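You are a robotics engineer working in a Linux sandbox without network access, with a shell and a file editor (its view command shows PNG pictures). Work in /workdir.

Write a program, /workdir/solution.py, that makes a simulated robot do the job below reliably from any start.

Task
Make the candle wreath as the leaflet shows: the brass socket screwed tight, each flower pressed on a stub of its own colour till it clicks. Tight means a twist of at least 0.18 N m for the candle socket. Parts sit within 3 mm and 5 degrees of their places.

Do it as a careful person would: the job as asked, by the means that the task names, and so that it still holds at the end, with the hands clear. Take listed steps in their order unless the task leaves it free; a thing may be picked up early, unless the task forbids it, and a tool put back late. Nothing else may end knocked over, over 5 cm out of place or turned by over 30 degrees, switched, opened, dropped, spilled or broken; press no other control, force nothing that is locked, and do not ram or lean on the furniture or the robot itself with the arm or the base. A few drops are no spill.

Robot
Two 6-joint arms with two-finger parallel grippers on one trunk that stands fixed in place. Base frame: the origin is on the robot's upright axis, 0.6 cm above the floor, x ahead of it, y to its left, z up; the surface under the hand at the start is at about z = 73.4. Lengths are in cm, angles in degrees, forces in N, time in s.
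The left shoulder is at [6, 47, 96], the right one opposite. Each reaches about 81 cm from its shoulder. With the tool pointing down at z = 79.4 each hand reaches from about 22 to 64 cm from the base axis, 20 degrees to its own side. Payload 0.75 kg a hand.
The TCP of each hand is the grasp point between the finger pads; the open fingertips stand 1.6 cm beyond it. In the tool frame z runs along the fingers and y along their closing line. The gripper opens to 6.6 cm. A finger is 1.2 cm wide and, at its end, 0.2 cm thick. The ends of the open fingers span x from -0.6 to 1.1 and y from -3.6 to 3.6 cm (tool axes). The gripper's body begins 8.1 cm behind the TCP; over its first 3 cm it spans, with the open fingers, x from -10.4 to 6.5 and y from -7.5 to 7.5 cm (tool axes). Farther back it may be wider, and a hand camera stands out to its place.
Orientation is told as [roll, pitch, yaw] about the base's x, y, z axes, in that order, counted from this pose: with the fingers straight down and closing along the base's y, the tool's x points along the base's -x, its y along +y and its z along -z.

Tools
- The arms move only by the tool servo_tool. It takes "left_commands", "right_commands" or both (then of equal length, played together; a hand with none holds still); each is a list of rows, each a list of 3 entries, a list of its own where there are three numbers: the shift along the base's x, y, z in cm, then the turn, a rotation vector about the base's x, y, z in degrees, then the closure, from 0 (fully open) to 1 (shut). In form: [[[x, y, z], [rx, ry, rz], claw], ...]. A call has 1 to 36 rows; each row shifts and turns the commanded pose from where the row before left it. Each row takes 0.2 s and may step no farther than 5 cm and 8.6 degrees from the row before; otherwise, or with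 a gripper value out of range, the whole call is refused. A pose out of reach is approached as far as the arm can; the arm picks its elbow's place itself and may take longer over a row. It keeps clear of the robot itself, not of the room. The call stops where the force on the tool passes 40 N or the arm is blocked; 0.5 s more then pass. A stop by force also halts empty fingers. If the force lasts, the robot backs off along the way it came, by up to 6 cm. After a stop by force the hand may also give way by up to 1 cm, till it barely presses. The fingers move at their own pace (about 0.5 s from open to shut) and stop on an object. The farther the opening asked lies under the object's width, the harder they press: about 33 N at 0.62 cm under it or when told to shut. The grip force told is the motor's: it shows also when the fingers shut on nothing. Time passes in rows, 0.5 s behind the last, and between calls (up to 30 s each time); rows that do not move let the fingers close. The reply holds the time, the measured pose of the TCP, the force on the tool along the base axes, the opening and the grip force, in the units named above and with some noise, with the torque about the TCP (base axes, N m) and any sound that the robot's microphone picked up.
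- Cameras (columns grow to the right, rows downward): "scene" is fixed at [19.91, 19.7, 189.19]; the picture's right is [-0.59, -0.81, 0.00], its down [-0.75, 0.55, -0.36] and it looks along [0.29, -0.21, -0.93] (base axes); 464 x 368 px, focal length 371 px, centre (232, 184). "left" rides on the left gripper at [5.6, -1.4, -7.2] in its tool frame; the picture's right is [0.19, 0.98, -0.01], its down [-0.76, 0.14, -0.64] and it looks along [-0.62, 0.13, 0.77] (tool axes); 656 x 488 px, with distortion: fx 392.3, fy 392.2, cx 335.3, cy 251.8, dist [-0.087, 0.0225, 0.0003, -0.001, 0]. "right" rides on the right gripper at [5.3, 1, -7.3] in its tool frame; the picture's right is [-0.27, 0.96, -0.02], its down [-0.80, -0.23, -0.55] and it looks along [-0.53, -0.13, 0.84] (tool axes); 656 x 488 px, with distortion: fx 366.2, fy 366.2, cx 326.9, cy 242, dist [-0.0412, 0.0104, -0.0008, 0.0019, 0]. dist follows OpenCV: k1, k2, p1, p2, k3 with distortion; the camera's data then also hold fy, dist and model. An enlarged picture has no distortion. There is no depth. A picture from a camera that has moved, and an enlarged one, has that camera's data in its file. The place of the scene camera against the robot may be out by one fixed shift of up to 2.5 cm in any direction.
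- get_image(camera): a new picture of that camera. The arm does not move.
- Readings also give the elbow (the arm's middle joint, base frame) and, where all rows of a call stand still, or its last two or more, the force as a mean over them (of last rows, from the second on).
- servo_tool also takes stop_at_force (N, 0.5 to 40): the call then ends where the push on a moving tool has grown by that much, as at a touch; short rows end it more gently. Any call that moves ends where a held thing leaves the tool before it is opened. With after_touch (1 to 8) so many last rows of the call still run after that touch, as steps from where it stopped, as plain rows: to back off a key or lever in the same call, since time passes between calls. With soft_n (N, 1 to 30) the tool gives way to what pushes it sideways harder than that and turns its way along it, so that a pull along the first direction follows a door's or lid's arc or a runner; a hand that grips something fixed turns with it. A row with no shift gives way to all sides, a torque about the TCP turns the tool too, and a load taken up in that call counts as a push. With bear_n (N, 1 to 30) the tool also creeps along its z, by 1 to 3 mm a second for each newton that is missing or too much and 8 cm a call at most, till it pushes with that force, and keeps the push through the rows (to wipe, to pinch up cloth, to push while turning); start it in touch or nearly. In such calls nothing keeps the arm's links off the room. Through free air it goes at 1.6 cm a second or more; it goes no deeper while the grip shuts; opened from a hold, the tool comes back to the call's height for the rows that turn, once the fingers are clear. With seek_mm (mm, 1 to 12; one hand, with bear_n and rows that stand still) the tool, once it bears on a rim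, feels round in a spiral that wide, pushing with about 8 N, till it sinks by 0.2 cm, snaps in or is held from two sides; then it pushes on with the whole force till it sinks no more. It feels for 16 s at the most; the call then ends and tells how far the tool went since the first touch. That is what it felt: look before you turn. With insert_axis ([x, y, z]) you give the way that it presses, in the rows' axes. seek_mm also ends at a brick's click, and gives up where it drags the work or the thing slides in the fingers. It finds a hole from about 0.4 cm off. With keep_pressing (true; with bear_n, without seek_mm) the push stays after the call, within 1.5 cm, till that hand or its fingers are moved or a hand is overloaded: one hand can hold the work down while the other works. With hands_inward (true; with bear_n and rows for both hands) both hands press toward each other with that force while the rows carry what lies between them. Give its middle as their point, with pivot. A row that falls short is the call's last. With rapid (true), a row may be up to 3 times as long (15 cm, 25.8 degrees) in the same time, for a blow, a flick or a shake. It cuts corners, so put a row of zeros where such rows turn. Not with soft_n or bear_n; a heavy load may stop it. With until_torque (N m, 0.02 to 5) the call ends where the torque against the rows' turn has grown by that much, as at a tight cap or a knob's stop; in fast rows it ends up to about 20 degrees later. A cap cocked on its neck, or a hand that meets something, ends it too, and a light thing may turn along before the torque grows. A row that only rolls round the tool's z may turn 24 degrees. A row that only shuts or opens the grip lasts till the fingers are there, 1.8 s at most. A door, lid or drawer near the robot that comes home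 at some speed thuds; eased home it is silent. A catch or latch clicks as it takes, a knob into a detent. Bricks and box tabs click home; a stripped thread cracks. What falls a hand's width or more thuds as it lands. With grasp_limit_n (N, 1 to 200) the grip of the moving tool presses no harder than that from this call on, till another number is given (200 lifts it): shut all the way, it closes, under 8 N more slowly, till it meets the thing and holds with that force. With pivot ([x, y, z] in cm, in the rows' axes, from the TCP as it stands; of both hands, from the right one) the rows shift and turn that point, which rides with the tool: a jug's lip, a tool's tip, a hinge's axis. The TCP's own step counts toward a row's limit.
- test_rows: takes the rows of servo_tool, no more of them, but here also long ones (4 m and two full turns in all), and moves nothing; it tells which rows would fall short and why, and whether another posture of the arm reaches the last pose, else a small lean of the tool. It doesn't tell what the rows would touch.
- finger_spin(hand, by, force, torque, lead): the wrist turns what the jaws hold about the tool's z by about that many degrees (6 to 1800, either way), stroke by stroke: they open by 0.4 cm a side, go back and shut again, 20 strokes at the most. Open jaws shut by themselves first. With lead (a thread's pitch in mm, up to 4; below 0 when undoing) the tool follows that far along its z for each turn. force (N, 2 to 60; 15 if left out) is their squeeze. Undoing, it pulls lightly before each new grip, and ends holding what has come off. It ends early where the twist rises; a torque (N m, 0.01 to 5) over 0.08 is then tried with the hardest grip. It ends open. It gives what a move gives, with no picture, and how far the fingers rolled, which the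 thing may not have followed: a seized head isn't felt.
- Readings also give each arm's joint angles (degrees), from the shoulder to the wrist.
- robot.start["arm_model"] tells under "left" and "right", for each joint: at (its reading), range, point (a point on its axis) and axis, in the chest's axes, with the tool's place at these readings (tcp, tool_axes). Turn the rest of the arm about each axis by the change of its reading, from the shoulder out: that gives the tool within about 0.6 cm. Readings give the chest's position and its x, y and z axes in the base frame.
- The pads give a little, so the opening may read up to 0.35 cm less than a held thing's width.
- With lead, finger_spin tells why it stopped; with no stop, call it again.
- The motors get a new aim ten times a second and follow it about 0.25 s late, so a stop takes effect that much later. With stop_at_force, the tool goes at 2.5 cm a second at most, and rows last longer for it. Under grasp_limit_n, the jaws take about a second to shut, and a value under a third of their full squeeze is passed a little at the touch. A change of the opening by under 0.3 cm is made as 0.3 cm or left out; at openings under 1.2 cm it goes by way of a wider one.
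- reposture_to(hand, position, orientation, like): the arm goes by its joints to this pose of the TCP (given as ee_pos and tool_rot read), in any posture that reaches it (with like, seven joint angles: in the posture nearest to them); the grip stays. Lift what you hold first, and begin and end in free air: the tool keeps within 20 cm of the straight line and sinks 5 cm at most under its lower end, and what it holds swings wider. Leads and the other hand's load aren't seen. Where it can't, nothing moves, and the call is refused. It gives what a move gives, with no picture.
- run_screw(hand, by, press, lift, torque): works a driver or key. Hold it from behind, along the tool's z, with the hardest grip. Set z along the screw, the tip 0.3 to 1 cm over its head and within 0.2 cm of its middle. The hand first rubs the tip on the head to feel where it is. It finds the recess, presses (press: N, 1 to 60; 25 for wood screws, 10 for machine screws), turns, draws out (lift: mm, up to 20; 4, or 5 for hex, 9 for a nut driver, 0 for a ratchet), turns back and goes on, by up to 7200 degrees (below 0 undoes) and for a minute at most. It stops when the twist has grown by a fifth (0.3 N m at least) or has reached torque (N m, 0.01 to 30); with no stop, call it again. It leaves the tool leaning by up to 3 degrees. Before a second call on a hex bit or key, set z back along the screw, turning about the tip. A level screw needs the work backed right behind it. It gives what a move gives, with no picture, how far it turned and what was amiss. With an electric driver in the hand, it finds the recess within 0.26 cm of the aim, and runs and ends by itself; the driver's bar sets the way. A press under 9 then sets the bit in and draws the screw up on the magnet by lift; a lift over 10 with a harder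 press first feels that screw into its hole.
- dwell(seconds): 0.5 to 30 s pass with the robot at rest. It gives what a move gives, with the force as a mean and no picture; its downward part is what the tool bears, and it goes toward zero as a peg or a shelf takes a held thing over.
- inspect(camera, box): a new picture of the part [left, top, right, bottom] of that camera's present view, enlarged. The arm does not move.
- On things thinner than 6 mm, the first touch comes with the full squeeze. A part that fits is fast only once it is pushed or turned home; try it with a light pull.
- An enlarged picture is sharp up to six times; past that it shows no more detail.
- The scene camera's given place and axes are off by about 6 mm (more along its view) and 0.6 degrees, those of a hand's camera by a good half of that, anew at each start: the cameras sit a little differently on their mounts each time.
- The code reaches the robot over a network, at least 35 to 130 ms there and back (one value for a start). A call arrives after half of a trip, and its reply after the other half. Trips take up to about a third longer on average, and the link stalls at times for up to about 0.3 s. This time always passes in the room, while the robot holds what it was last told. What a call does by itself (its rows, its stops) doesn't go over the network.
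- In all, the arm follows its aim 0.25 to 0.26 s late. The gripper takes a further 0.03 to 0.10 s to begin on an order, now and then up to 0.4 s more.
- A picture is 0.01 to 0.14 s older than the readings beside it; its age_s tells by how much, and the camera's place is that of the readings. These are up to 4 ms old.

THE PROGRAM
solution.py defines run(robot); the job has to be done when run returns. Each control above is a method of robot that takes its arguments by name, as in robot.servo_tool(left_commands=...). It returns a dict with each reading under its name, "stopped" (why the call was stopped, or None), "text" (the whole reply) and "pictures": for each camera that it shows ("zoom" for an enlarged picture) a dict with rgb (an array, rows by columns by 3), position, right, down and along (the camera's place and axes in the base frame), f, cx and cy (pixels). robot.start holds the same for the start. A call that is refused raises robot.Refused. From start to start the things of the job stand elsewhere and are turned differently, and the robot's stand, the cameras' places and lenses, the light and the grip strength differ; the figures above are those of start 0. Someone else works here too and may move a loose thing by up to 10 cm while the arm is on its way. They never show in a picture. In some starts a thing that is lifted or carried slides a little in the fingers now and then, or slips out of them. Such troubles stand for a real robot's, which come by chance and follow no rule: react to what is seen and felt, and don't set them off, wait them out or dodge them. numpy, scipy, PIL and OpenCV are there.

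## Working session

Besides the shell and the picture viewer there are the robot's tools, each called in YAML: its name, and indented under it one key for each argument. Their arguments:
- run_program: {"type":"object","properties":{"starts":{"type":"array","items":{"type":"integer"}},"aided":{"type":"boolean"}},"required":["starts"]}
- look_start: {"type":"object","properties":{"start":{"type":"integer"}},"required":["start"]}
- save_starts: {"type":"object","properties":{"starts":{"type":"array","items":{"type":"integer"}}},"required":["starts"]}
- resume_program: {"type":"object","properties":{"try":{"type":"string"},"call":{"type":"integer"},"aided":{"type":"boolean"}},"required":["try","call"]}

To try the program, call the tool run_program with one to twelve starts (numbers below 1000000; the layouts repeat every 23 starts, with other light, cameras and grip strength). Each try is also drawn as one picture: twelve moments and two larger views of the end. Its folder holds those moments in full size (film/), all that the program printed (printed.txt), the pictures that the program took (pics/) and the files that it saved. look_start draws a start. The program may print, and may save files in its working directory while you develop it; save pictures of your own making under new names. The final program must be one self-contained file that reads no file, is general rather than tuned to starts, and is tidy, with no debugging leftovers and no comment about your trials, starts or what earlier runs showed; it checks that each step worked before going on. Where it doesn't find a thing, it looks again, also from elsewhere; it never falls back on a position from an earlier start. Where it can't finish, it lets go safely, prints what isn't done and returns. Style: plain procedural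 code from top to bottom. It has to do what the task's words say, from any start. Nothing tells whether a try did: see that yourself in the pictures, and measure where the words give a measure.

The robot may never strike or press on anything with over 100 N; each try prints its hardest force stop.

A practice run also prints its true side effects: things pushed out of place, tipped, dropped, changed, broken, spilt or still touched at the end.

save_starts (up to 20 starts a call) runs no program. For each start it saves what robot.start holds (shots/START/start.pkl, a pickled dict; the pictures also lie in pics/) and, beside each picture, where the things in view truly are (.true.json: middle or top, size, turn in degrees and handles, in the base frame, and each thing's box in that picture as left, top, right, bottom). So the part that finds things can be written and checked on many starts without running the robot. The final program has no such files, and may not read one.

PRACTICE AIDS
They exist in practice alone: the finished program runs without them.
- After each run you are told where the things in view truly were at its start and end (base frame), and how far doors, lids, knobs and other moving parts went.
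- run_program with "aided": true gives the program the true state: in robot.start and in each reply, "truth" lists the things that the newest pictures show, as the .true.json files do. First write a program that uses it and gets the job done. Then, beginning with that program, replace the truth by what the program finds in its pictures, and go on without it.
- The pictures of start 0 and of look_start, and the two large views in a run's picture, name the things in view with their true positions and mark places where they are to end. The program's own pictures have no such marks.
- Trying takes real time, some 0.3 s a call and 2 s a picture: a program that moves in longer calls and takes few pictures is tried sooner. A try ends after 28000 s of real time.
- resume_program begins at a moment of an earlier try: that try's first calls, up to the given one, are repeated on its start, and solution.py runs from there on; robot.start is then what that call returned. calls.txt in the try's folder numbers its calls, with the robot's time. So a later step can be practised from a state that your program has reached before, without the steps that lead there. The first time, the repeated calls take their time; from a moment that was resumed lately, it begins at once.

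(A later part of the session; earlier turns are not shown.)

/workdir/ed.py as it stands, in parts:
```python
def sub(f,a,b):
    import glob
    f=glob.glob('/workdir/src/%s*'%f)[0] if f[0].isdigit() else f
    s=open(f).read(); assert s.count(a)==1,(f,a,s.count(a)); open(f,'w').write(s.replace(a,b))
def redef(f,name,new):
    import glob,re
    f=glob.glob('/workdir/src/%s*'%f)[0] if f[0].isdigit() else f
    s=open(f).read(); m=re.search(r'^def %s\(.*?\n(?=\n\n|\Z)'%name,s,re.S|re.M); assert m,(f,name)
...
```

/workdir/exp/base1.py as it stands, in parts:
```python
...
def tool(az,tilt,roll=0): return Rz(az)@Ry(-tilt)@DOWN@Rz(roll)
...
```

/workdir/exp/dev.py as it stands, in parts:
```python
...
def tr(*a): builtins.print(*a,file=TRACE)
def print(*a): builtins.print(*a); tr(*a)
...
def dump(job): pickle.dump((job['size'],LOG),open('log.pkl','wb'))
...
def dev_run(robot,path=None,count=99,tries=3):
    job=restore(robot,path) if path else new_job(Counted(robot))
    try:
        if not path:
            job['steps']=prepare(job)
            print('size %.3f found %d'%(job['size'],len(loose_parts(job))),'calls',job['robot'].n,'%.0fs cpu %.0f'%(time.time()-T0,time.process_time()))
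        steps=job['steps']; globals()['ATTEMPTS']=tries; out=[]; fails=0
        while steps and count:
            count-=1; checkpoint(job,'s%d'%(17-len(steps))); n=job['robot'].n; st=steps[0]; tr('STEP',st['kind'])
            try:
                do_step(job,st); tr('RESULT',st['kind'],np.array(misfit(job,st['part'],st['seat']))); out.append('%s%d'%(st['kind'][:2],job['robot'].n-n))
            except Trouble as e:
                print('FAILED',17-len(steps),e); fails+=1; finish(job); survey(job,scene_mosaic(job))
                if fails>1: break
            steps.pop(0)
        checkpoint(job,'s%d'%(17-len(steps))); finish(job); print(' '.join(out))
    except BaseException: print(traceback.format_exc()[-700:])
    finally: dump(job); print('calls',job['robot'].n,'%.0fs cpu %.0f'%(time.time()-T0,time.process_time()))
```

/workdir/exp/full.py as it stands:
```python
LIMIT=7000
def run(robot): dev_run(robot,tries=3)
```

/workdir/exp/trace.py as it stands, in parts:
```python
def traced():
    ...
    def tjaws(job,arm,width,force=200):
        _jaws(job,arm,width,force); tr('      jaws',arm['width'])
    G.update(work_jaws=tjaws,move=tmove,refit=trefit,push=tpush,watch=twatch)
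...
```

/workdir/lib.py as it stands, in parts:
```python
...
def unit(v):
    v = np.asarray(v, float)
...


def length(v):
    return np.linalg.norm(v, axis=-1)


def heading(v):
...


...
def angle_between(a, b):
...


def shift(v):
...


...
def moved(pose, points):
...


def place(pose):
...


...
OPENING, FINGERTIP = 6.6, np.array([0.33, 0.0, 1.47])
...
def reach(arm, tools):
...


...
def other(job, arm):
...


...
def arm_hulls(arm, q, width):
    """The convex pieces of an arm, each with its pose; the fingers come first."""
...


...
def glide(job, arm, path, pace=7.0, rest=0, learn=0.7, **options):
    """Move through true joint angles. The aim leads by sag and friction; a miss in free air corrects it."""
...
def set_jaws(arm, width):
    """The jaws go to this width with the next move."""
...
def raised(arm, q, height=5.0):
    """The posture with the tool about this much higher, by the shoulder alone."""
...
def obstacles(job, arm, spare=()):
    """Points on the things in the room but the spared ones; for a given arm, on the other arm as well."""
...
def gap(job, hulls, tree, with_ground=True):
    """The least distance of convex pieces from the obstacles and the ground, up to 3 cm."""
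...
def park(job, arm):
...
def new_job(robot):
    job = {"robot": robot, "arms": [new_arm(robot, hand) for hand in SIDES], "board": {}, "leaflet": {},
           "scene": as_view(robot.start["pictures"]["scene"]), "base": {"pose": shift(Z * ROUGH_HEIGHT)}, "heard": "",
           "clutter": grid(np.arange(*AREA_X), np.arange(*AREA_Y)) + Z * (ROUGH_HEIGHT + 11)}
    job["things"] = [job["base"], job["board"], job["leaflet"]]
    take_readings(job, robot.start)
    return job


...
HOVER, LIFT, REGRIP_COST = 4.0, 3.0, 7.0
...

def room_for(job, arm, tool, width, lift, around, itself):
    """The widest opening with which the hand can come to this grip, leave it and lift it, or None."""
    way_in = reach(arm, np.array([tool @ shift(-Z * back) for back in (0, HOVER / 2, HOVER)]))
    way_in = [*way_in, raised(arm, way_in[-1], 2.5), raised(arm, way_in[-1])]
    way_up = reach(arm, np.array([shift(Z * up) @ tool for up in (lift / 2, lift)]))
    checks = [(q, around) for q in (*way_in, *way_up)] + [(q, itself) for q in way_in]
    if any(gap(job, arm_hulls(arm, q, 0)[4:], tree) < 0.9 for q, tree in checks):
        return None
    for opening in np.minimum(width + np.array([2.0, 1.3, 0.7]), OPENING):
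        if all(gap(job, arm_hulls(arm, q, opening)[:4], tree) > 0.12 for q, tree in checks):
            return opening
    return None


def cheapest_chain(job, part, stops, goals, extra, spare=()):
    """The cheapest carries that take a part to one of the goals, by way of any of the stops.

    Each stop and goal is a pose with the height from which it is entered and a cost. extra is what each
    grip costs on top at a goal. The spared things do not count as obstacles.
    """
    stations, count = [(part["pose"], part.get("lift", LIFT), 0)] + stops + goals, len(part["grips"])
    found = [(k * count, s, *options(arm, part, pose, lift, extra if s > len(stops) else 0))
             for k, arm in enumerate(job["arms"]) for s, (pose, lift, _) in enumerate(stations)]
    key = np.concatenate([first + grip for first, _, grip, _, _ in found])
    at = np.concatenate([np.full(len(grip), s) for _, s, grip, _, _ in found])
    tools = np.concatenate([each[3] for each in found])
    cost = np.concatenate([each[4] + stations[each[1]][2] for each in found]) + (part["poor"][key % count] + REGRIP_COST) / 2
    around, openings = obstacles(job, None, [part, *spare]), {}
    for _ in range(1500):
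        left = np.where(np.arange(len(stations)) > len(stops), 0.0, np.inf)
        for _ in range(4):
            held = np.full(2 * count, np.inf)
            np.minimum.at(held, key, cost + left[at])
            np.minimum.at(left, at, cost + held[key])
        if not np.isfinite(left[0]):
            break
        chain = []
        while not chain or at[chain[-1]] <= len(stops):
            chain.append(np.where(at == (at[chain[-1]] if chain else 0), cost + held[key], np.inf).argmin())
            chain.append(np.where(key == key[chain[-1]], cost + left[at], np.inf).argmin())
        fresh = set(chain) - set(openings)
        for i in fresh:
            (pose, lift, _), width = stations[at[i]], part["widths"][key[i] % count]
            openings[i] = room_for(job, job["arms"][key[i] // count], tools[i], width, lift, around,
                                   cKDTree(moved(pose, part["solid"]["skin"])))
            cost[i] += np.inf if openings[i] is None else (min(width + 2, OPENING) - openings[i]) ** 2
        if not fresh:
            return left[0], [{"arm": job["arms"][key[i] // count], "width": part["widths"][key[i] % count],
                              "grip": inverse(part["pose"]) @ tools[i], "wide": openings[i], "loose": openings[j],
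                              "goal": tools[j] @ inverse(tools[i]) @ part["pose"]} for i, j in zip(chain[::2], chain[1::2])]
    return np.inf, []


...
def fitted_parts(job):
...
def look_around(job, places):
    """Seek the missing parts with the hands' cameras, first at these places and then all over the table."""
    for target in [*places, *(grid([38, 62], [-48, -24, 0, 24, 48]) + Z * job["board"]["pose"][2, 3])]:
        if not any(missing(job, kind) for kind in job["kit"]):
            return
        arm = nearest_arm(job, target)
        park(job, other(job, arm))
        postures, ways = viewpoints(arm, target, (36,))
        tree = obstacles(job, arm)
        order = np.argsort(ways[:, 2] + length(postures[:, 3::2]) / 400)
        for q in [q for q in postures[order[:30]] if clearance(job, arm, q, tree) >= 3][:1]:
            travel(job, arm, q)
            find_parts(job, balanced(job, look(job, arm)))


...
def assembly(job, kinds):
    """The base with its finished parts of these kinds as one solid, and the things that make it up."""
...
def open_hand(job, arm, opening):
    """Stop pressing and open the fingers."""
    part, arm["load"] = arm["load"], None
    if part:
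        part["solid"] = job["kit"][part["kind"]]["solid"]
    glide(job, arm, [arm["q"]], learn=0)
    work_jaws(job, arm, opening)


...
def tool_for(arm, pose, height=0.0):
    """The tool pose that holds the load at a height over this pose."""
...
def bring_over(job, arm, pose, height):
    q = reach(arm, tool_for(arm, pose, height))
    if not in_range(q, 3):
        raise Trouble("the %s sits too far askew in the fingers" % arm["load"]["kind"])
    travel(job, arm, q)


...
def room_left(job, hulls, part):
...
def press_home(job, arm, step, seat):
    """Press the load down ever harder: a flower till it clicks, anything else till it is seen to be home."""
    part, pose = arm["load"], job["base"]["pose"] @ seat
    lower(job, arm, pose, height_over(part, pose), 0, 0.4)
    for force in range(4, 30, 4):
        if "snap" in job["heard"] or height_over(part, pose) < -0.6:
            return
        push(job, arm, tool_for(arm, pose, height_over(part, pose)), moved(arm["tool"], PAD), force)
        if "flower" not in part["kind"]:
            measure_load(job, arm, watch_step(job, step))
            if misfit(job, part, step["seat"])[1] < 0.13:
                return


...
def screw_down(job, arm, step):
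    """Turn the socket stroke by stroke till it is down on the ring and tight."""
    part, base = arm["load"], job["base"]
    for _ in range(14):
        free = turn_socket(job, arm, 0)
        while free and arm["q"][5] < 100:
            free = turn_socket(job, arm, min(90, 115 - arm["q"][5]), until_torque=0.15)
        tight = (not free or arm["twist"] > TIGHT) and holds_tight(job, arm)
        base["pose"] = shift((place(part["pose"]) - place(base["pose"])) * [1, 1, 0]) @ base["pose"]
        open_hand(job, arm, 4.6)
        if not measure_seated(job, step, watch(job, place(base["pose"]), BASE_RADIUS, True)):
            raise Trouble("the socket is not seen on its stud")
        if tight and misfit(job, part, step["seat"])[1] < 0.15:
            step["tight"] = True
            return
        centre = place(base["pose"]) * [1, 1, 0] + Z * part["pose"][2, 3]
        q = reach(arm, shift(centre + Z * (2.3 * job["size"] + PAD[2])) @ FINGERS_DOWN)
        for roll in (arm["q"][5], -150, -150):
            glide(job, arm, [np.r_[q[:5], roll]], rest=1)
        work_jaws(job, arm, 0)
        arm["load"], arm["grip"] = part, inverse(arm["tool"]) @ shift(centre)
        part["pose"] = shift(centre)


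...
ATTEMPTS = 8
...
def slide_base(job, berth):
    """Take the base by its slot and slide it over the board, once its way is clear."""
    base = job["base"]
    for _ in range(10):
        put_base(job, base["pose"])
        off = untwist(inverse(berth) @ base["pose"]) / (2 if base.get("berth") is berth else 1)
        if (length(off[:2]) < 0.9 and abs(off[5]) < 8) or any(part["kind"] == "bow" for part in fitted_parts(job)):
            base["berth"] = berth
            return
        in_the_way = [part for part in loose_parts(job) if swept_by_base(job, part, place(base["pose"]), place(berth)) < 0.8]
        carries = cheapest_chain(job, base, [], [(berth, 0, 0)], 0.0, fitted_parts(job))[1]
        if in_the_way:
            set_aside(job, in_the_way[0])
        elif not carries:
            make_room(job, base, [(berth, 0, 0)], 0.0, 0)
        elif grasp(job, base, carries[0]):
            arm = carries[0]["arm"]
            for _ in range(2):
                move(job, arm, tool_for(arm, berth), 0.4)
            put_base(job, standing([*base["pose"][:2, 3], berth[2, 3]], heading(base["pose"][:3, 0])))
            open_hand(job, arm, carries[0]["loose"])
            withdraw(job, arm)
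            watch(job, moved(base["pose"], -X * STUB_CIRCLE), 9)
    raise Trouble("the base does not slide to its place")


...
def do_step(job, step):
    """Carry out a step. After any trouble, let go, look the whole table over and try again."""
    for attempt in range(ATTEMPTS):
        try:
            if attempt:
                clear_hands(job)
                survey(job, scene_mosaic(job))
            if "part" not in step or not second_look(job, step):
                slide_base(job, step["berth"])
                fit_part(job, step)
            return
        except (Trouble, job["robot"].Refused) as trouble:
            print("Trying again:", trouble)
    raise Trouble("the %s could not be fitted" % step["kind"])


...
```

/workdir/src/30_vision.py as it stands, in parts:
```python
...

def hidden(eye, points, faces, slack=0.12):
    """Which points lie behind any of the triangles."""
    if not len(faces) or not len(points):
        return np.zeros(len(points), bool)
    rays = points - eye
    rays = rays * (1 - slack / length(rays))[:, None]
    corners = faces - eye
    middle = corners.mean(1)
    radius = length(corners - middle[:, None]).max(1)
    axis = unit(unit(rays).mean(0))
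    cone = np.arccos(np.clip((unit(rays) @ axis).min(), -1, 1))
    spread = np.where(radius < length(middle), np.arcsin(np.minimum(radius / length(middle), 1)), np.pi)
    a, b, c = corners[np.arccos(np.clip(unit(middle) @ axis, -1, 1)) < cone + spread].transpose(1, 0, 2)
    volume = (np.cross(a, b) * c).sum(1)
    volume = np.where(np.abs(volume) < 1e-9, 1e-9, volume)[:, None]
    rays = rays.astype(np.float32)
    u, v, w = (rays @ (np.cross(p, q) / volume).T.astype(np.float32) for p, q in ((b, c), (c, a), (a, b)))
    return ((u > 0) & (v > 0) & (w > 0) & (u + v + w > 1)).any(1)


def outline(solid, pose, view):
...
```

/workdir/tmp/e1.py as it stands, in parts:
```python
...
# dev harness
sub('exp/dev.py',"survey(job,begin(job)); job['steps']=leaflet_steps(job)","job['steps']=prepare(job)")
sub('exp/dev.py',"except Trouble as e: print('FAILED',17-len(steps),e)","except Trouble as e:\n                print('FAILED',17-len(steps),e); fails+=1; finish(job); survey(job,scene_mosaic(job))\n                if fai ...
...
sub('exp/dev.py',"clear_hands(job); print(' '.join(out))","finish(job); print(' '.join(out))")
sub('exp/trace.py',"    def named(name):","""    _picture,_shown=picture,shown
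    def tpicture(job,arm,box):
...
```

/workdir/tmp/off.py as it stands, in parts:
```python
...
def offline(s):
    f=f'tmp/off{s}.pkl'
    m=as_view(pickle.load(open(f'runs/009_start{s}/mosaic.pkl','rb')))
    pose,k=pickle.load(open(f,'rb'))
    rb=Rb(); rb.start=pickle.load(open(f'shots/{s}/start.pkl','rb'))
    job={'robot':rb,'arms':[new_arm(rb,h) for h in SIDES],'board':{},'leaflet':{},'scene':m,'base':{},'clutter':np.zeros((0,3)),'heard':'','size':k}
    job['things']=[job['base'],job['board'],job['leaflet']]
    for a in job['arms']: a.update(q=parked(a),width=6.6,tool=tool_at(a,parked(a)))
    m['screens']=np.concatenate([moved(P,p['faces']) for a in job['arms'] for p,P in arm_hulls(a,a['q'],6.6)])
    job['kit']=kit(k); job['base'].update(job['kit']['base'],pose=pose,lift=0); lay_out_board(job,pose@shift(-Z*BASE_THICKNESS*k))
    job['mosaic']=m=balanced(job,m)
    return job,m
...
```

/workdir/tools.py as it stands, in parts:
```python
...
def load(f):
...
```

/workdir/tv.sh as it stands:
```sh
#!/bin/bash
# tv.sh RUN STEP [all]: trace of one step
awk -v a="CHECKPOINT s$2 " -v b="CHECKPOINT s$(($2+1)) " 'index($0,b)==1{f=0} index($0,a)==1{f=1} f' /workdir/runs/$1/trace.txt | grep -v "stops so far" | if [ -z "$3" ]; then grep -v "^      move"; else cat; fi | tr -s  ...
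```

View /workdir/runs/025_start6/film.png

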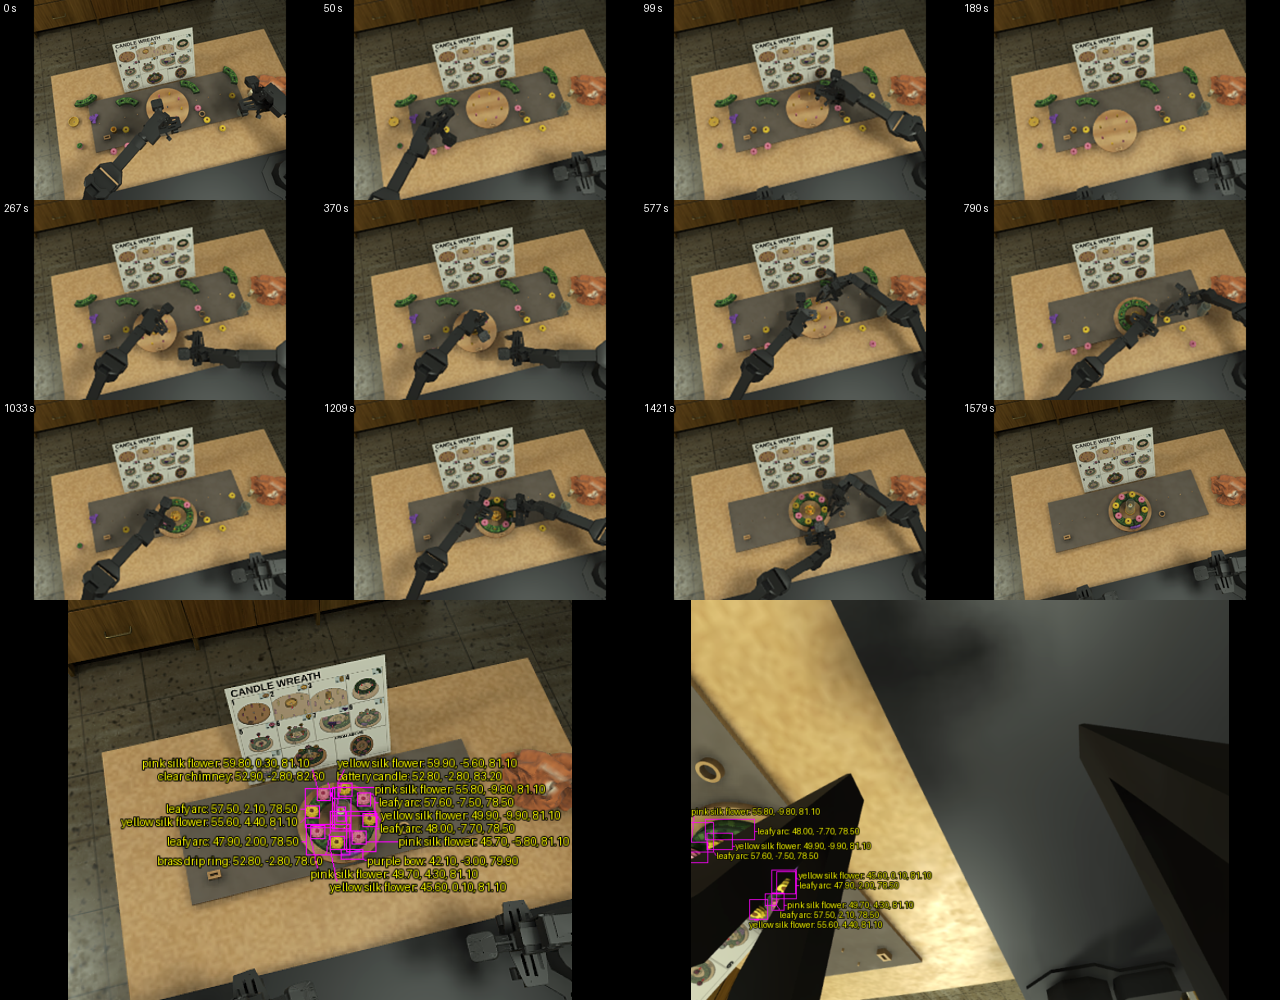

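```bash
cd /workdir; cp -r src tmp/src_025; for s in 6 7 10 1; do grep RESULT runs/025_start$s/trace.txt | sed 's/RESULT //; s/ flower//' | tr -s ' ' | sed 's/\[ /[/; s/0\././g' | tr '\n' ' '; echo; done; ./tv.sh 025_start1 14 all | head -40 | cut -c1-170
```

```text
ring [.07 .04 .64] socket [.01 -.03 .14] arc [.05 . .46] arc [.03 .01 .52] arc [.03 .05 .52] arc [.05 .02 .32] pink [.07 .01 1.6 ] pink [.04 .02 .34] pink [.05 .01 .48] pink [.01 .03 .12] yellow [.06 . 1.38] yellow [.04 -. .23] yellow [.08 -. 1.56] yellow [.08 . 1.78] bow [.06 .04 .3 ] candle [.01 .05 .22] chimney [.02 .09 .07] 
ring [.06 .03 .91] socket [.03 -.01 .05] arc [.11 .03 .75] arc [.06 .03 .66] arc [.05 .05 .77] arc [.05 -.01 .4 ] pink [.03 .04 1.51] pink [.06 -.01 1.06] pink [.07 -. .8 ] pink [.04 .04 .93] yellow [.05 -.01 1.19] yellow [.03 .05 .8 ] yellow [.03 .02 .84] yellow [.07 -.01 1.04] bow [.01 .09 .87] candle [.04 .09 .24] chimney [.05 .1 .33] 
ring [.08 .04 .5 ] socket [.02 -.04 .38] arc [.1 .02 .58] arc [.06 -. .56] arc [.07 .01 .49] arc [.05 .09 .38] pink [.05 . .68] pink [.03 .04 .69] pink [.08 .02 .86] pink [.08 -. 1.58] yellow [.02 .04 .52] yellow [.05 .02 1.08] yellow [.06 -.04 1.35] yellow [.08 .03 1.24] bow [.05 .1 1.15] candle [.01 .11 .22] chimney [.06 .08 .11] 
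ring [.08 .03 .64] socket [.01 -.02 .07] arc [.06 .02 .47] arc [.11 .01 .47] arc [.05 -. .5 ] arc [.08 .06 .8 ] pink [.04 .04 .69] pink [.02 .06 .39] pink [.05 .02 .5 ] pink [.05 . 1.07] yellow [.09 .04 .66] yellow [.04 .04 .57] yellow [.04 .02 1.29] yellow [.1 -.02 1.48] 
CHECKPOINT s14 870 t 1322.9
STEP bow
 #870 grasp base left wide 5.1
 fit[195] base [.05 .09 .05 .02 .06 -.21] [.92] at [-0. -0. 0.] tilt .1
 move z83.25 [-.08 -.19 -.04] [.1 .1 -.2] [-7.2 5.6 .1]
 fit[196] base [.01 -.01 .05 .04 .04 .02] [.91 .88] at [0. 0. 0.] tilt .1
 move z80.81 [.15 .05 .28] [-.2 .1 -0.] [-2.3 1.6 5.5]
 move z79.91 [-.14 -.26 .44] [-0. .1 .5] [-4.3 1.7 10.9]
 move z79.31 [-.22 -.45 .56] [-.1 -.4 1.] [-8.4 3.2 18.]
Trying again: the fingers do not get round the base
 #878 open_hand left
 jaws 6.58
 #894 survey
 #894 grasp base left wide 5.1
 fit[197] base [.09 .02 -.02 0. .03 -.16] [.92] at [0. 0. 0.] tilt .0
 move z83.27 [-.09 -.15 -.14] [-.2 .2 .2] [-5.6 5.1 1.]
 fit[198] base [.01 -0. .04 0. -.01 .04] [.92 .92] at [-0. 0. 0.] tilt .0
 move z80.80 [-.03 -.16 .04] [-0. 0. -.3] [0. .3 1.8]
 move z79.90 [-.09 -.29 .49] [-.2 -0. .7] [-5.4 .6 7.9]
 move z79.30 [-.19 -.42 .74] [-.2 -0. 1.] [-6.8 2.6 16.4]
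Trying again: the fingers do not get round the base
 #901 open_hand left
 jaws 6.59
 #917 survey
 #917 grasp base left wide 5.1
 fit[199] base [.12 -0. -.03 -.03 .04 -.1] [.92] at [-0. 0. 0.] tilt .1
 move z83.27 [-.12 -.14 -.13] [-.1 .1 -.2] [-7.4 5.3 .5]
 fit[200] base [-0. 0. .02 .02 .01 -.03] [.92 .92] at [-0. -0. 0.] tilt .1
 move z80.80 [.01 -.14 .04] [.2 .1 0.] [0. .1 2.2]
 move z79.90 [-.12 -.33 .44] [-.2 -.1 .7] [-2.5 -.7 7.4]
 move z79.30 [-.22 -.4 .68] [-.3 -.1 1.] [-7.7 3.1 16.]
Trying again: the fingers do not get round the base
FAILED 14 the bow could not be fitted
 #924 open_hand left
 jaws 6.59
 #940 survey
```

```bash
cd /workdir && python3 pic.py 025_start1 2 870:878; ls runs/025_start1/film; cat > tmp/t36.py <<'EOF'
import sys; sys.path[:0]=['.','tmp']
from t13 import *
job,n=pickle.load(open('runs/025_start1/s14.pkl','rb'))
base=job['base']; st=job['steps'][0]
print(place(base['pose']),place(st['berth']),place(job['board']['pose']),heading(base['pose'][:3,0]))
c=cheapest_chain(job,base,[],[(st['berth'],0,0)],0.0,fitted_parts(job))[1][0]
arm=c['arm']; tool=base['pose']@c['grip']; q=reach(arm,tool); print(q,angle_between(tool[:3,2],-Z),c['grip'])
for p in fitted_parts(job):
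    print(p['kind'],[round(room_left(job,[h],p),2) for h in arm_hulls(arm,q,c['wide'])])
EOF
python3 tmp/t36.py
```

```text
00_0s.png
01_53s.png
02_101s.png
03_178s.png
04_253s.png
05_350s.png
06_541s.png
07_742s.png
08_969s.png
09_1131s.png
10_1328s.png
11_1498s.png
[55.735 13.439 77.22 ] [60.981  8.662 77.22 ] [62.438  7.006 75.708] -7.384059949190745
[-39.074  42.049  77.623  -0.287  60.115 -31.617] 0.0 [[ -1.      0.      0.    -10.586]
 [  0.      1.      0.      0.   ]
 [ -0.     -0.     -1.      1.984]
 [  0.      0.      0.      1.   ]]
ring [3.0, 3.0, 3.0, 3.0, 3.0, 3.0, 3.0, 3.0, 3.0, 3.0, 3.0]
arc [3.0, 3.0, 3.0, 3.0, 3.0, 3.0, 3.0, 3.0, 3.0, 3.0, 3.0]
arc [3.0, 3.0, 3.0, 3.0, 3.0, 3.0, 3.0, 3.0, 3.0, 3.0, 3.0]
socket [3.0, 3.0, 3.0, 3.0, 3.0, 3.0, 3.0, 3.0, 3.0, 3.0, 3.0]
pink flower [3.0, 3.0, 3.0, 3.0, 3.0, 3.0, 3.0, 3.0, 3.0, 3.0, 3.0]
pink flower [np.float64(0.01), np.float64(-0.02), 3.0, 3.0, 3.0, 3.0, 3.0, 3.0, 3.0, 3.0, 3.0]
yellow flower [3.0, 3.0, 3.0, 3.0, 3.0, 3.0, 3.0, 3.0, 3.0, 3.0, 3.0]
yellow flower [3.0, 3.0, 3.0, 3.0, 3.0, 3.0, 3.0, 3.0, 3.0, 3.0, 3.0]
pink flower [3.0, 3.0, 3.0, 3.0, 3.0, 3.0, 3.0, 3.0, 3.0, 3.0, 3.0]
pink flower [3.0, 3.0, 3.0, 3.0, 3.0, 3.0, 3.0, 3.0, 3.0, 3.0, 3.0]
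yellow flower [3.0, 3.0, np.float64(0.03), np.float64(-0.04), 3.0, 3.0, 3.0, 3.0, 3.0, 3.0, 3.0]
yellow flower [3.0, 3.0, 3.0, 3.0, 3.0, 3.0, 3.0, 3.0, 3.0, 3.0, 3.0]
arc [3.0, np.float64(2.6), np.float64(2.86), np.float64(0.51), 3.0, 3.0, 3.0, 3.0, 3.0, 3.0, 3.0]
arc [np.float64(2.75), np.float64(0.47), 3.0, np.float64(2.7), 3.0, 3.0, 3.0, 3.0, 3.0, 3.0, 3.0]
```

View /workdir/tmp/a.png

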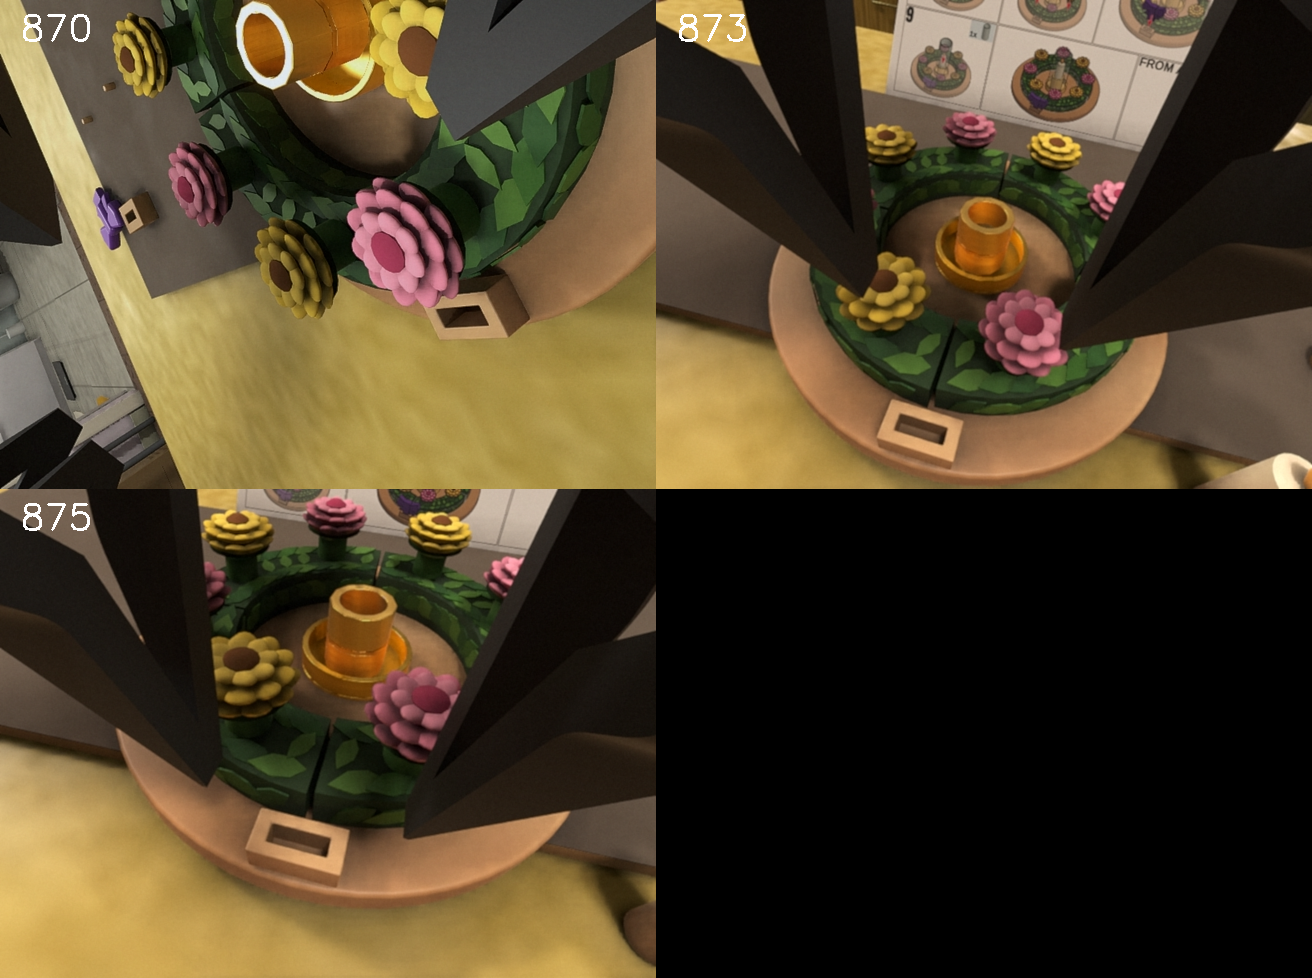

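```bash
cd /workdir && for s in 6 7 10 1; do ./tv.sh 025_start$s 1 | grep "push\|stopped\|socket \[\|base #" | awk '/push/{printf "%s/%s ",$(NF-2),$NF} /stopped/{printf "STOP "} /base #/{b=$0} /socket \[.* at /{match($0,/at \[[^]]*\]/); if(p) print substr($0,RSTART,RLENGTH)} /push/{p=1}'; echo; done; grep -B14 "slipped out" runs/025_start1/trace.txt | cut -c1-170 | tr -s ' '; grep -B6 -A3 "not where it was" runs/025_start10/trace.txt | cut -c1-170 | tr -s ' '
```

```text
14/-.03 104/.02 at [-.02 -0. .64]
-150/.00 -61/.04 28/.01 115/.09 at [-.02 .01 .55]
-150/-.02 -61/.08 29/.06 115/.05 at [-.01 -0. .46]
-150/.04 -60/.10 29/.07 115/.05 at [-0. .02 .38]
-150/.00 -60/.14 29/.05 115/.06 at [-0. .02 .29]
-150/.05 -60/.05 29/.09 114/.12 at [-.01 .01 .2]
-150/-.02 STOP -108/-.15 -108/.17 -106/.24 -105/.27 -103/.28 -101/.31 -99/.36 -99/.38 -99/.40 at [0. .04 .17]
at [0. .01 .18]

-1/-.01 89/.05 115/.04 at [-.01 -.02 .56]
-150/.02 -61/.06 28/.03 114/.04 at [-.01 0. .49]
-150/.02 -60/.06 30/.06 114/.04 at [0. .03 .4]
-150/.01 -60/.06 29/.06 115/.06 at [-.01 .03 .31]
-150/.07 -60/.02 29/.06 114/.08 at [-.01 .03 .22]
-150/.02 -60/.01 STOP -2/-.19 -2/.04 -2/.31 -0/.46 -0/.41 at [.01 .03 .18]
at [-.01 .03 .2]

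-11/-.01 78/.06 114/.07 at [-.03 -0. .66]
-150/-.03 -61/.03 28/.05 115/.03 at [-.03 -.01 .56]
-151/.04 -61/.02 28/.01 115/.03 at [-.05 .01 .46]
-150/-.03 -61/.04 28/.07 114/.04 at [-.01 .01 .39]
-150/-.06 -61/.09 29/.03 114/.03 at [-.01 .03 .31]
-150/.00 -60/.03 29/.04 114/.09 at [.06 0. .27]
-150/.01 -61/.03 STOP -8/-.24 -8/.07 -7/.32 -6/.40 -6/.42 at [.03 .01 .18]
at [.02 0. .17]

1/.03 91/.02 115/-.01 at [-.02 -0. .65]
-150/-.02 -61/.00 28/.04 115/-.01 at [-.01 -0. .56]
-150/.00 -60/.04 29/.00 114/.05 at [-.01 -.01 .47]
-150/-.06 -60/.02 29/.05 115/.03 at [.01 -0. .39]
-150/-.03 -61/.08 29/.07 114/.00 at [0. -.01 .29]
-150/-.01 -61/.06 28/.04 115/.04 at [-.03 -.01 .2]
-150/-.06 STOP -106/-.48 -107/-.16 -107/.20 -106/.36 -106/.39 -106/.36 -106/.32 -105/.38 at [-.02 .01 .18]
at [-.01 -0. .19]

 move* z78.45 [0.2 0.05 0.71] [ 0.3 -0.7 -0.1] [-3. -1.8 6. ]
 move* z78.45 [ 0.78 -0.54 0.94] [ 0.6 -1.1 -0.5] [10. 4. -1.7]
 move z84.15 [-0.1 -0.13 -0.18] [-0.1 0.4 -0. ] [ 2.1 0.4 -5.1]
 #466 survey arc
 #466 grasp arc right wide 5.6
 fit[89] arc [-0.11 -0.01 -0.02 0.42 1.26 -0.13] [0.91] at [ 12.44 -27.5 -1.51] tilt 1.3 w []
 move z81.36 [-0.22 0.27 -0.57] [0.2 0.4 0.3] [-11. -3.7 0.9]
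 fit[90] arc [ 0.05 -0. 0.03 0.19 -0.62 0.1 ] [0.89 0.91] at [ 12.5 -27.49 -1.46] tilt 0.9 w []
 move z79.07 [-0.23 0.11 -0.16] [0. 0.4 0.4] [-11. -3. 1.5]
 move z78.24 [-0.03 -0.05 -0.12] [-0.3 0.1 -0.1] [-11.1 -3. 2.2]
 move z77.68 [ 0.13 -0. 0.04] [-0.1 -0.4 -0.1] [-11.9 -3.8 2.3]
 jaws 3.47
 q [ 19. 63. 42. 21. 61. 123.] lean 23 w 3.47 True
 #475 stopped in row 6 (right hand): the held thing left the tool; the commanded pose is now the measured one
Trying again: the arc has slipped out of the fingers
CHECKPOINT s4 337 t 574.5
STEP arc
 #337 grasp arc left wide 5.5
 fit[71] arc [-0.08 -0.16 0.38 -0.86 1.16 0.45] [0.9] at [20.5 39.49 -1.4 ] tilt 15.8 w []
 move z80.98 [-0.02 -0.07 -0.13] [ 0. -0.1 -0.2] [-9.9 -1.3 1.4]
 fit[72] arc [ 0.01 -0. -0.02 -0.13 -0.27 0.1 ] [ 0.89 -0.04] at [20.52 39.48 -1.42] tilt 15.9 w []
Trying again: the arc is not where it was
 #342 open_hand left
 jaws 6.57
 #362 survey
```

```bash
cd /workdir && ./tv.sh 025_start7 14 all | sed -n '/take_post/,$p' | cut -c1-150; grep -h "heard" runs/025_*/trace.txt | awk '{$1="";print}' | sort | uniq -c
```

```text
 #873 take_post left bow
 q [-82. 53. 44. 41. 81. -25.] lean 41 w 3.10 None
 base #876 [.71 .72 .71 .72] [-.03 .05 .19] [[.09 .01 -.04] [-.01 -.01 -.07]]
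 fit[196] bow [-.01 -0. .08 -.04 -.45 -.33] [.5 .67] at [-10.14 -.06 3.18] tilt .6 w [1.1]
 fit[198] bow [0. -0. 0. 0. -0. 0.] [.5 .67] at [-10.14 -.06 3.18] tilt .6 w [1.1]
 #876 enter right bow
 move z82.69 [-.11 .09 .06] [-0. .4 -.1] [-2.7 -3. 1.6]
 move z82.19 [.06 .22 .14] [.3 -.2 .3] [.8 1. 2.8]
 move z81.89 [-.06 -.03 .09] [0. -.1 -0.] [.6 2. 2.7]
 move z81.69 [.06 -.1 -.19] [0. 0. 0.] [-1. -1.1 2.1]
 move z81.59 [-.09 .04 -.14] [0. 0. .1] [2.9 3. .5]
 move z81.54 [-.15 -.13 -.15] [-.2 .2 -.1] [-4.5 -4. .1]
 move z81.54 [-.14 -.14 -.14] [-.1 .2 -.1] [-4.7 -4.6 .9]
 move* z81.24 [.05 -.04 .2] [.1 0. -.1] [-6.7 -4.8 1.8]
 move* z80.94 [.01 .09 .4] [.2 -.2 -.1] [-.8 .1 4.6]
 base #887 [.73 .66 .73 .66] [-.01 -.02 .31] [[.05 -.02 -.03] [.01 -.01 -.11]]
 fit[198] bow [.07 -0. -.01 .39 .33 .37] [.59 .68] at [-10.31 .09 1.21] tilt .6 w [1.1]
 fit[200] bow [-0. 0. -0. -.02 0. 0.] [.59 .68] at [-10.31 .09 1.21] tilt .6 w [1.1]
 move* z83.14 [.1 .07 -.02] [-0. -.2 .2] [.7 .2 -5.1]
 move z82.68 [.15 .12 .44] [.1 -.6 .1] [2.1 2. 2.5]
 base #891 [.73 .71 .73 .71] [.03 .01 -.16] [[.09 .01 -.06] [0.  -.07 -.06]]
 fit[200] bow [-.01 -.01 .01 -.06 -.4 -.5] [.54 .69] at [-10.21 .09 2.97] tilt .7 w [1.1]
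 fit[202] bow [0. -0. 0. 0. -0. -0.] [.54 .69] at [-10.21 .09 2.97] tilt .7 w [1.1]
 move z82.18 [0. -.08 .22] [.1 .1 -.1] [0. -.5 2.5]
 move z81.88 [.04 -.05 .06] [.1 .2 -.3] [.1 -1.3 2.1]
 move z81.68 [-.09 -.03 -.1] [-.2 .1 -0.] [-3.9 -5.3 1.2]
 move z81.58 [.03 -.01 -.13] [-0. -.1 .1] [-3.6 -3.8 .7]
 move* z81.23 [-.05 -.06 .04] [-.2 .2 .1] [-3.9 -4.3 2.9]
 move* z80.93 [-0. 0. .11] [-0. .1 .1] [-1.9 -1. 3.1]
 move* z80.63 [.03 .01 .16] [-0. .1 .1] [-2.1 .2 3.7]
 base #900 [.72 .62 .72 .62] [0. -.02 .05] [[.08 -.02 -.03] [-.02 0.  -.12]]
 fit[202] bow [-.02 .05 -.02 .56 .52 .64] [.56 .67] at [-10.37 .04 .67] tilt .7 w [1.1]
 fit[204] bow [0. -0. 0. .15 .01 .01] [.56 .68] at [-10.36 .04 .67] tilt .8 w [1.1]
 #900 press_home right bow
 move* z80.40 [-.04 .03 .04] [-.1 0. .1] [-3.7 -2.5 5.3]
 move* z80.00 [.01 .07 .44] [0. 0. .1] [-3.7 -3.7 8.8]
 push 4 z80.43 [-0. .07 -0.] [-0. .1 0.] [-5.1 -4. 6.9] q5 -52 tw .02
 base #905 [.72 .6 .72 .6] [-0. .01 -.07] [[.06 -.01 -.02] [-.01 -.04 -.12]]
 fit[204] bow [.03 -.01 -.01 -.16 -.23 -.07] [.6 .66] at [-10.37 .03 .31] tilt .4 w [1.1]
 fit[206] bow [0. -0. 0. .16 .09 .09] [.6 .66] at [-10.36 .02 .31] tilt .2 w [1.1]
 #905 open_hand right
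 jaws 3.04
 #908 check bow
 base #910 [.73 .67 .74 .67] [.22 .05 -.98] [[.06 .03 -.03] [-.02 .02 -.07]]
 fit[206] bow [-0. .01 .09 -.1 .14 .85] [.64 .86] at [-10.38 .01 .32] tilt .2
RESULT bow [.01 .09 .87]
     32  heard: snap
```

```bash
cd /workdir && cat > tmp/e2.py <<'EOF'
import sys; sys.path.insert(0,'/workdir')
from ed import *
redef('30','hidden','''
def hidden(eye, points, faces, slack=0.12):
    """Which points lie behind any of the triangles."""
    behind = np.zeros(len(points), bool)
    a, b, c = corners = (faces - eye).transpose(1, 0, 2)
    middle = corners.mean(0)
    radius = length(corners - middle).max(0) / length(middle)
    spread, middle = np.where(radius < 1, np.arcsin(np.minimum(radius, 1)), np.pi), unit(middle)
    sides = np.array([np.cross(b, c), np.cross(c, a), np.cross(a, b)])
    volume = (sides[2] * c).sum(1)
    sides = (sides / np.where(np.abs(volume) < 1e-9, 1e-9, volume)[:, None]).astype(np.float32)
    for first in range(0, len(points), 150):
        rays = points[first:first + 150] - eye
        axis = unit(unit(rays).mean(0))
        cone = np.arccos(np.clip((unit(rays) @ axis).min(), -1, 1))
        near = np.arccos(np.clip(middle @ axis, -1, 1)) < cone + spread
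        u, v, w = sides[:, near] @ (rays - slack * unit(rays)).T.astype(np.float32)
        behind[first:first + 150] = ((u > 0) & (v > 0) & (w > 0) & (u + v + w > 1)).any(0)
    return behind
''')
sub('70','''    """Stop pressing and open the fingers."""''','''    """Stop pressing, without turning the wrist back, and open the fingers."""''')
sub('70','''    glide(job, arm, [arm["q"]], learn=0)
''','''    glide(job, arm, [np.r_[arm["q"][:5], arm["aim"][5] + arm["zero"][5]]], learn=0)
''')
sub('80','''[1] < 0.13:''','''[1] < 0.15:''')
redef('60','room_for','''
def room_for(job, arm, tool, width, lift, around, itself):
    """What it costs for lack of room to come to this grip, leave it and lift it, and the best opening for that."""
    way_in = reach(arm, np.array([tool @ shift(-Z * back) for back in (0, HOVER / 2, HOVER)]))
    way_in = [*way_in, raised(arm, way_in[-1], 2.5), raised(arm, way_in[-1])]
    way_up = reach(arm, np.array([shift(Z * up) @ tool for up in (lift / 2, lift)]))
    checks = [(q, around) for q in (*way_in, *way_up)] + [(q, itself) for q in way_in]
    best = np.inf, OPENING
    if all(gap(job, arm_hulls(arm, q, 0)[4:], tree) > 0.9 for q, tree in checks):
        for opening in np.minimum(width + np.array([2.0, 1.3, 0.7]), OPENING):
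            cost = (min(width + 2, OPENING) - opening) ** 2
            fingers = [each for q in (*way_in, *way_up) for each in arm_hulls(arm, q, opening)[:4]]
            if cost < best[0] and gap(job, fingers[:4 * len(way_in)], itself) > 0.12:
                room = gap(job, fingers, around, False)
                best = min(best, (cost + 8 * max(0.8 - room, 0) ** 2 if room > 0.12 else np.inf, opening))
    return best
''')
sub('60','''            openings[i] = room_for(job, job["arms"][key[i] // count], tools[i], width, lift, around,
                                   cKDTree(moved(pose, part["solid"]["skin"])))
            cost[i] += np.inf if openings[i] is None else (min(width + 2, OPENING) - openings[i]) ** 2
''','''            cramped, openings[i] = room_for(job, job["arms"][key[i] // count], tools[i], width, lift, around,
                                            cKDTree(moved(pose, part["solid"]["skin"])))
            cost[i] += cramped
''')
sub('60','''    around, openings = obstacles(job, None, [part, *spare]), {}
''','''    for tool in job["failed"]:
        cost += 4 * np.exp(-(((tools - tool) / [0.4, 0.4, 0.4, 3]) ** 2).sum((1, 2)))
    around, openings = obstacles(job, None, [part, *spare]), {}
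''')
sub('60','''The spared things do not count as obstacles.
''','''The spared things do not count as obstacles. Tool poses like those at
    which this step has already failed cost more.
''')
sub('50','''"heard": "",
           "clutter"''','''"heard": "",
           "trying": [], "failed": [], "clutter"''')
sub('70','''    park(job, other(job, arm))
    set_jaws(arm, carry["wide"])
''','''    job["trying"] = [planned]
    park(job, other(job, arm))
    set_jaws(arm, carry["wide"])
''')
sub('70','''    q = reach(arm, tool_for(arm, pose, height))
''','''    job["trying"] = [tool_for(arm, pose)]
    q = reach(arm, tool_for(arm, pose, height))
''')
sub('90','''    for attempt in range(ATTEMPTS):
''','''    job["failed"] = []
    for attempt in range(ATTEMPTS):
''')
sub('90','''            print("Trying again:", trouble)
''','''            print("Trying again:", trouble)
            job["failed"] += job["trying"]
''')
sub('90','''        carries = cheapest_chain(job, base, [], [(berth, 0, 0)], 0.0, fitted_parts(job))[1]
''','''        solid, things = assembly(job, job["kit"])
        upright = 20 * np.maximum(0.3 - base["grips"][:, 0, 2], 0) * (len(things) > 3)
        carries = cheapest_chain(job, dict(base, solid=solid), [], [(berth, 0, 0)], upright, things)[1]
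''')
sub('90','''    """Take the base by its slot and slide it over the board, once its way is clear."""''','''    """Take the base by its slot, leaning away from the wreath, and slide it over the board once its way is clear."""''')
sub('exp/trace.py',"        _jaws(job,arm,width,force); tr('      jaws',arm['width'])","        tw=arm['twist']; _jaws(job,arm,width,force); tr('      jaws',arm['width'],'tw before',tw)")
sub('exp/dev.py',"'%.0fs cpu %.0f'%(time.time()-T0,time.process_time()))\n","'%.0fs cpu %.0f'%(time.time()-T0,time.process_time()))\n") if 0 else None
s=open('exp/dev.py').read()
s=s.replace("            print('size %.3f found","            tr('size %.3f found").replace("finally: dump(job); print('calls',job['robot'].n,'%.0fs cpu %.0f'%(time.time()-T0,time.process_time()))","finally: dump(job); import resource; print('%.0fs cpu %.0f mem %d'%(time.time()-T0,time.process_time(),resource.getrusage(0).ru_maxrss/1000))")
open('exp/dev.py','w').write(s)
EOF
python3 tmp/e2.py && python3 build.py exp/dev.py exp/trace.py exp/full.py && python3 lint.py && sed -i "s/'heard':''/'heard':'','failed':[],'trying':[]/" tmp/off.py && cat > tmp/t36.py <<'EOF'
import sys; sys.path[:0]=['.','tmp']
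from t13 import *
for s in (1,6,7,10):
    job,n=pickle.load(open(f'runs/025_start{s}/s14.pkl','rb')); job['failed']=[]
    base=job['base']; st=job['steps'][0]; t0=time.time()
    solid, things = assembly(job, job["kit"])
    upright = 20 * np.maximum(0.3 - base["grips"][:, 0, 2], 0) * (len(things) > 3)
    c=cheapest_chain(job,dict(base,solid=solid),[],[(st['berth'],0,0)],upright,things)[1][0]
    arm=c['arm']; tool=base['pose']@c['grip']; q=reach(arm,tool); print(q,angle_between(tool[:3,2],-Z),c['wide'],time.time()-t0)
    print(np.min([[room_left(job,[h],p) for h in arm_hulls(arm,q,c['wide'])] for p in fitted_parts(job)],axis=0))
EOF
python3 tmp/t36.py; python3 tmp/t25.py 0 3; cat tmp/t29.py
```

```text
unused ['run']
long [840] lines 1959
[-42.66   35.32   92.123  12.909  40.73  -44.317] 14.999999999800352 5.111912533589578 0.029181241989135742
[1.158 0.814 1.114 0.794 3.    3.    3.    3.    3.    3.    3.   ]
[ 59.379  39.052  86.947 -27.417  44.387  74.129] 22.499999999838717 5.044814808470513 0.029097795486450195
[1.595 0.853 1.601 0.833 3.    3.    3.    3.    3.    3.    3.   ]
[ 46.696  33.045  99.462 -15.333  36.529  49.8  ] 14.99999999855 4.957615739996792 0.031168222427368164
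[1.096 0.754 1.064 0.77  3.    3.    3.    3.    3.    3.    3.   ]
[-53.036  35.735  93.376  17.796  43.367 -66.921] 15.000000001081427 5.062900138209109 0.029082775115966797
[1.111 0.783 1.087 0.81  3.    3.    3.    3.    3.    3.    3.   ]
0 17 64s ar0.98 ar0.97 ar0.95 ar0.92 TILT14/10 bo0.86 ca0.94 ch0.87 pi0.80 pi0.78 pi0.76 pi0.74 ri1.02 so0.93 ye0.82 ye0.78 ye0.74 ye0.74
3 17 73s ar1.01 ar0.99 ar0.96 ar0.94 bo0.67 ca0.94 ch0.96 pi0.82 pi0.77 pi0.76 pi0.75 ri1.02 so0.83 ye0.77 ye0.71 ye0.71 ye0.70
# dry run of the planner
from off import *
def fake(job):
    def pick(job,part,carry):
        a=carry['arm']; T=part['pose']@carry['grip']; q=reach(a,T)
        t0=time.time()
        try: L.route(job,a,raised(a,reach(a,T@shift(-Z*HOVER))))
        except Trouble as e: print('ROUTE',e,end=' ')
        print('%s%s[e%.0f l%.0f o%.1f]'%(a['hand'][0].upper(),middle_of(part)[:2].round(0).astype(int),q[2],angle_between(T[:3,2],-Z),carry['wide']-carry['width']),end='>'); a['load']=part; a['grip']=inverse(carry['grip']); return True
    def put(job,a,pose,o):
        T=tool_for(a,pose); q=reach(a,T); print('%s[e%.0f l%.0f o%.1f]'%(a['load']['kind'][:2],q[2],angle_between(T[:3,2],-Z),o),end='  '); a['load']['pose']=pose; a['load']=None
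    def mv(job,a,T,step=1,learn=.7):
        st.append(moved(T,FINGERTIP+X*.4)); a['T']=T
    def again(job,p):
        if st:
            h=st[2]; d=(st[3]-st[2])/10; print('DRAG[l%.0f]'%angle_between(nearest_arm(job,h)['T'][:3,2],-Z),end=' '); st.clear()
            for i in range(7):
                r=(h-middle_of(p))*[1,1,0]; p['pose']=shift(d)@turn(np.degrees(np.cross(r,d))/(r@r+16),h)@p['pose']; h=h+d
        elif 'flower' in p['kind'] and abs(p['pose'][2,2])<.1: p['pose']=grounded(job,p['solid'],turn(unit(np.cross(p['pose'][:3,2],Z))*29,middle_of(p))@p['pose'],job['mosaic'])
        return p
    st=[]; L.move=mv; L.find_again=again; L.travel=lambda job,a,q:L.route(job,a,q); L.measure_resting=L.look=lambda *a:0
    L.pick_up=pick; L.put_down=put; return pick,put
for s in map(int,sys.argv[1:]):
    job,m=with_parts(s); pick,put=fake(job); T0=time.time()
    steps=leaflet_steps(job); base=job['base']; home=base['pose']
    print('== layout',s,'size %.2f'%job['size'],place(home),[ (place(b)-place(home))[:2].round(1) for b in (steps[0]['berth'],steps[2]['berth'])],'far %.1f'%min(length((place(steps[0]['berth'])-place(a['mount']))[:2]) for a in job['arms']))
    for st in steps:
        t0=time.time()
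        try:
            if length(place(st['berth'])-place(base['pose']))>.9:
                print('  slide',end=' ')
                for p in loose_parts(job):
                    if swept_by_base(job,p,place(base['pose']),place(st['berth']))<.8: set_aside(job,p)
                for k in range(3):
                    c=cheapest_chain(job, base, [], [(st['berth'], 0, 0)], 0.0, fitted_parts(job))[1]
                    if c: break
                    make_room(job, base, [(st['berth'], 0, 0)], 0.0, 0)
                pick(job,base,c[0]); put(job,c[0]['arm'],st['berth'],c[0]['loose']); put_base(job,st['berth']); print()
            print('  ',st['kind'][:6].ljust(6),end=' ')
            parts=[e for e in loose_parts(job) if e['kind']==st['kind']]
            if not parts: raise Trouble('none')
            c=fetch(job,parts,[(base['pose']@st['seat'],st['lift'],0)],seat_costs(job,st['kind'])); p=c['arm']['load']
            put(job,c['arm'],c['goal'],c['loose']-c['width']); p['seat']=inverse(base['pose'])@p['pose']
        except Trouble as e: print('TROUBLE',e,end=' ')
        print('%.0fs'%(time.time()-t0),flush=True)
    print('total %.0f'%(time.time()-T0))
```

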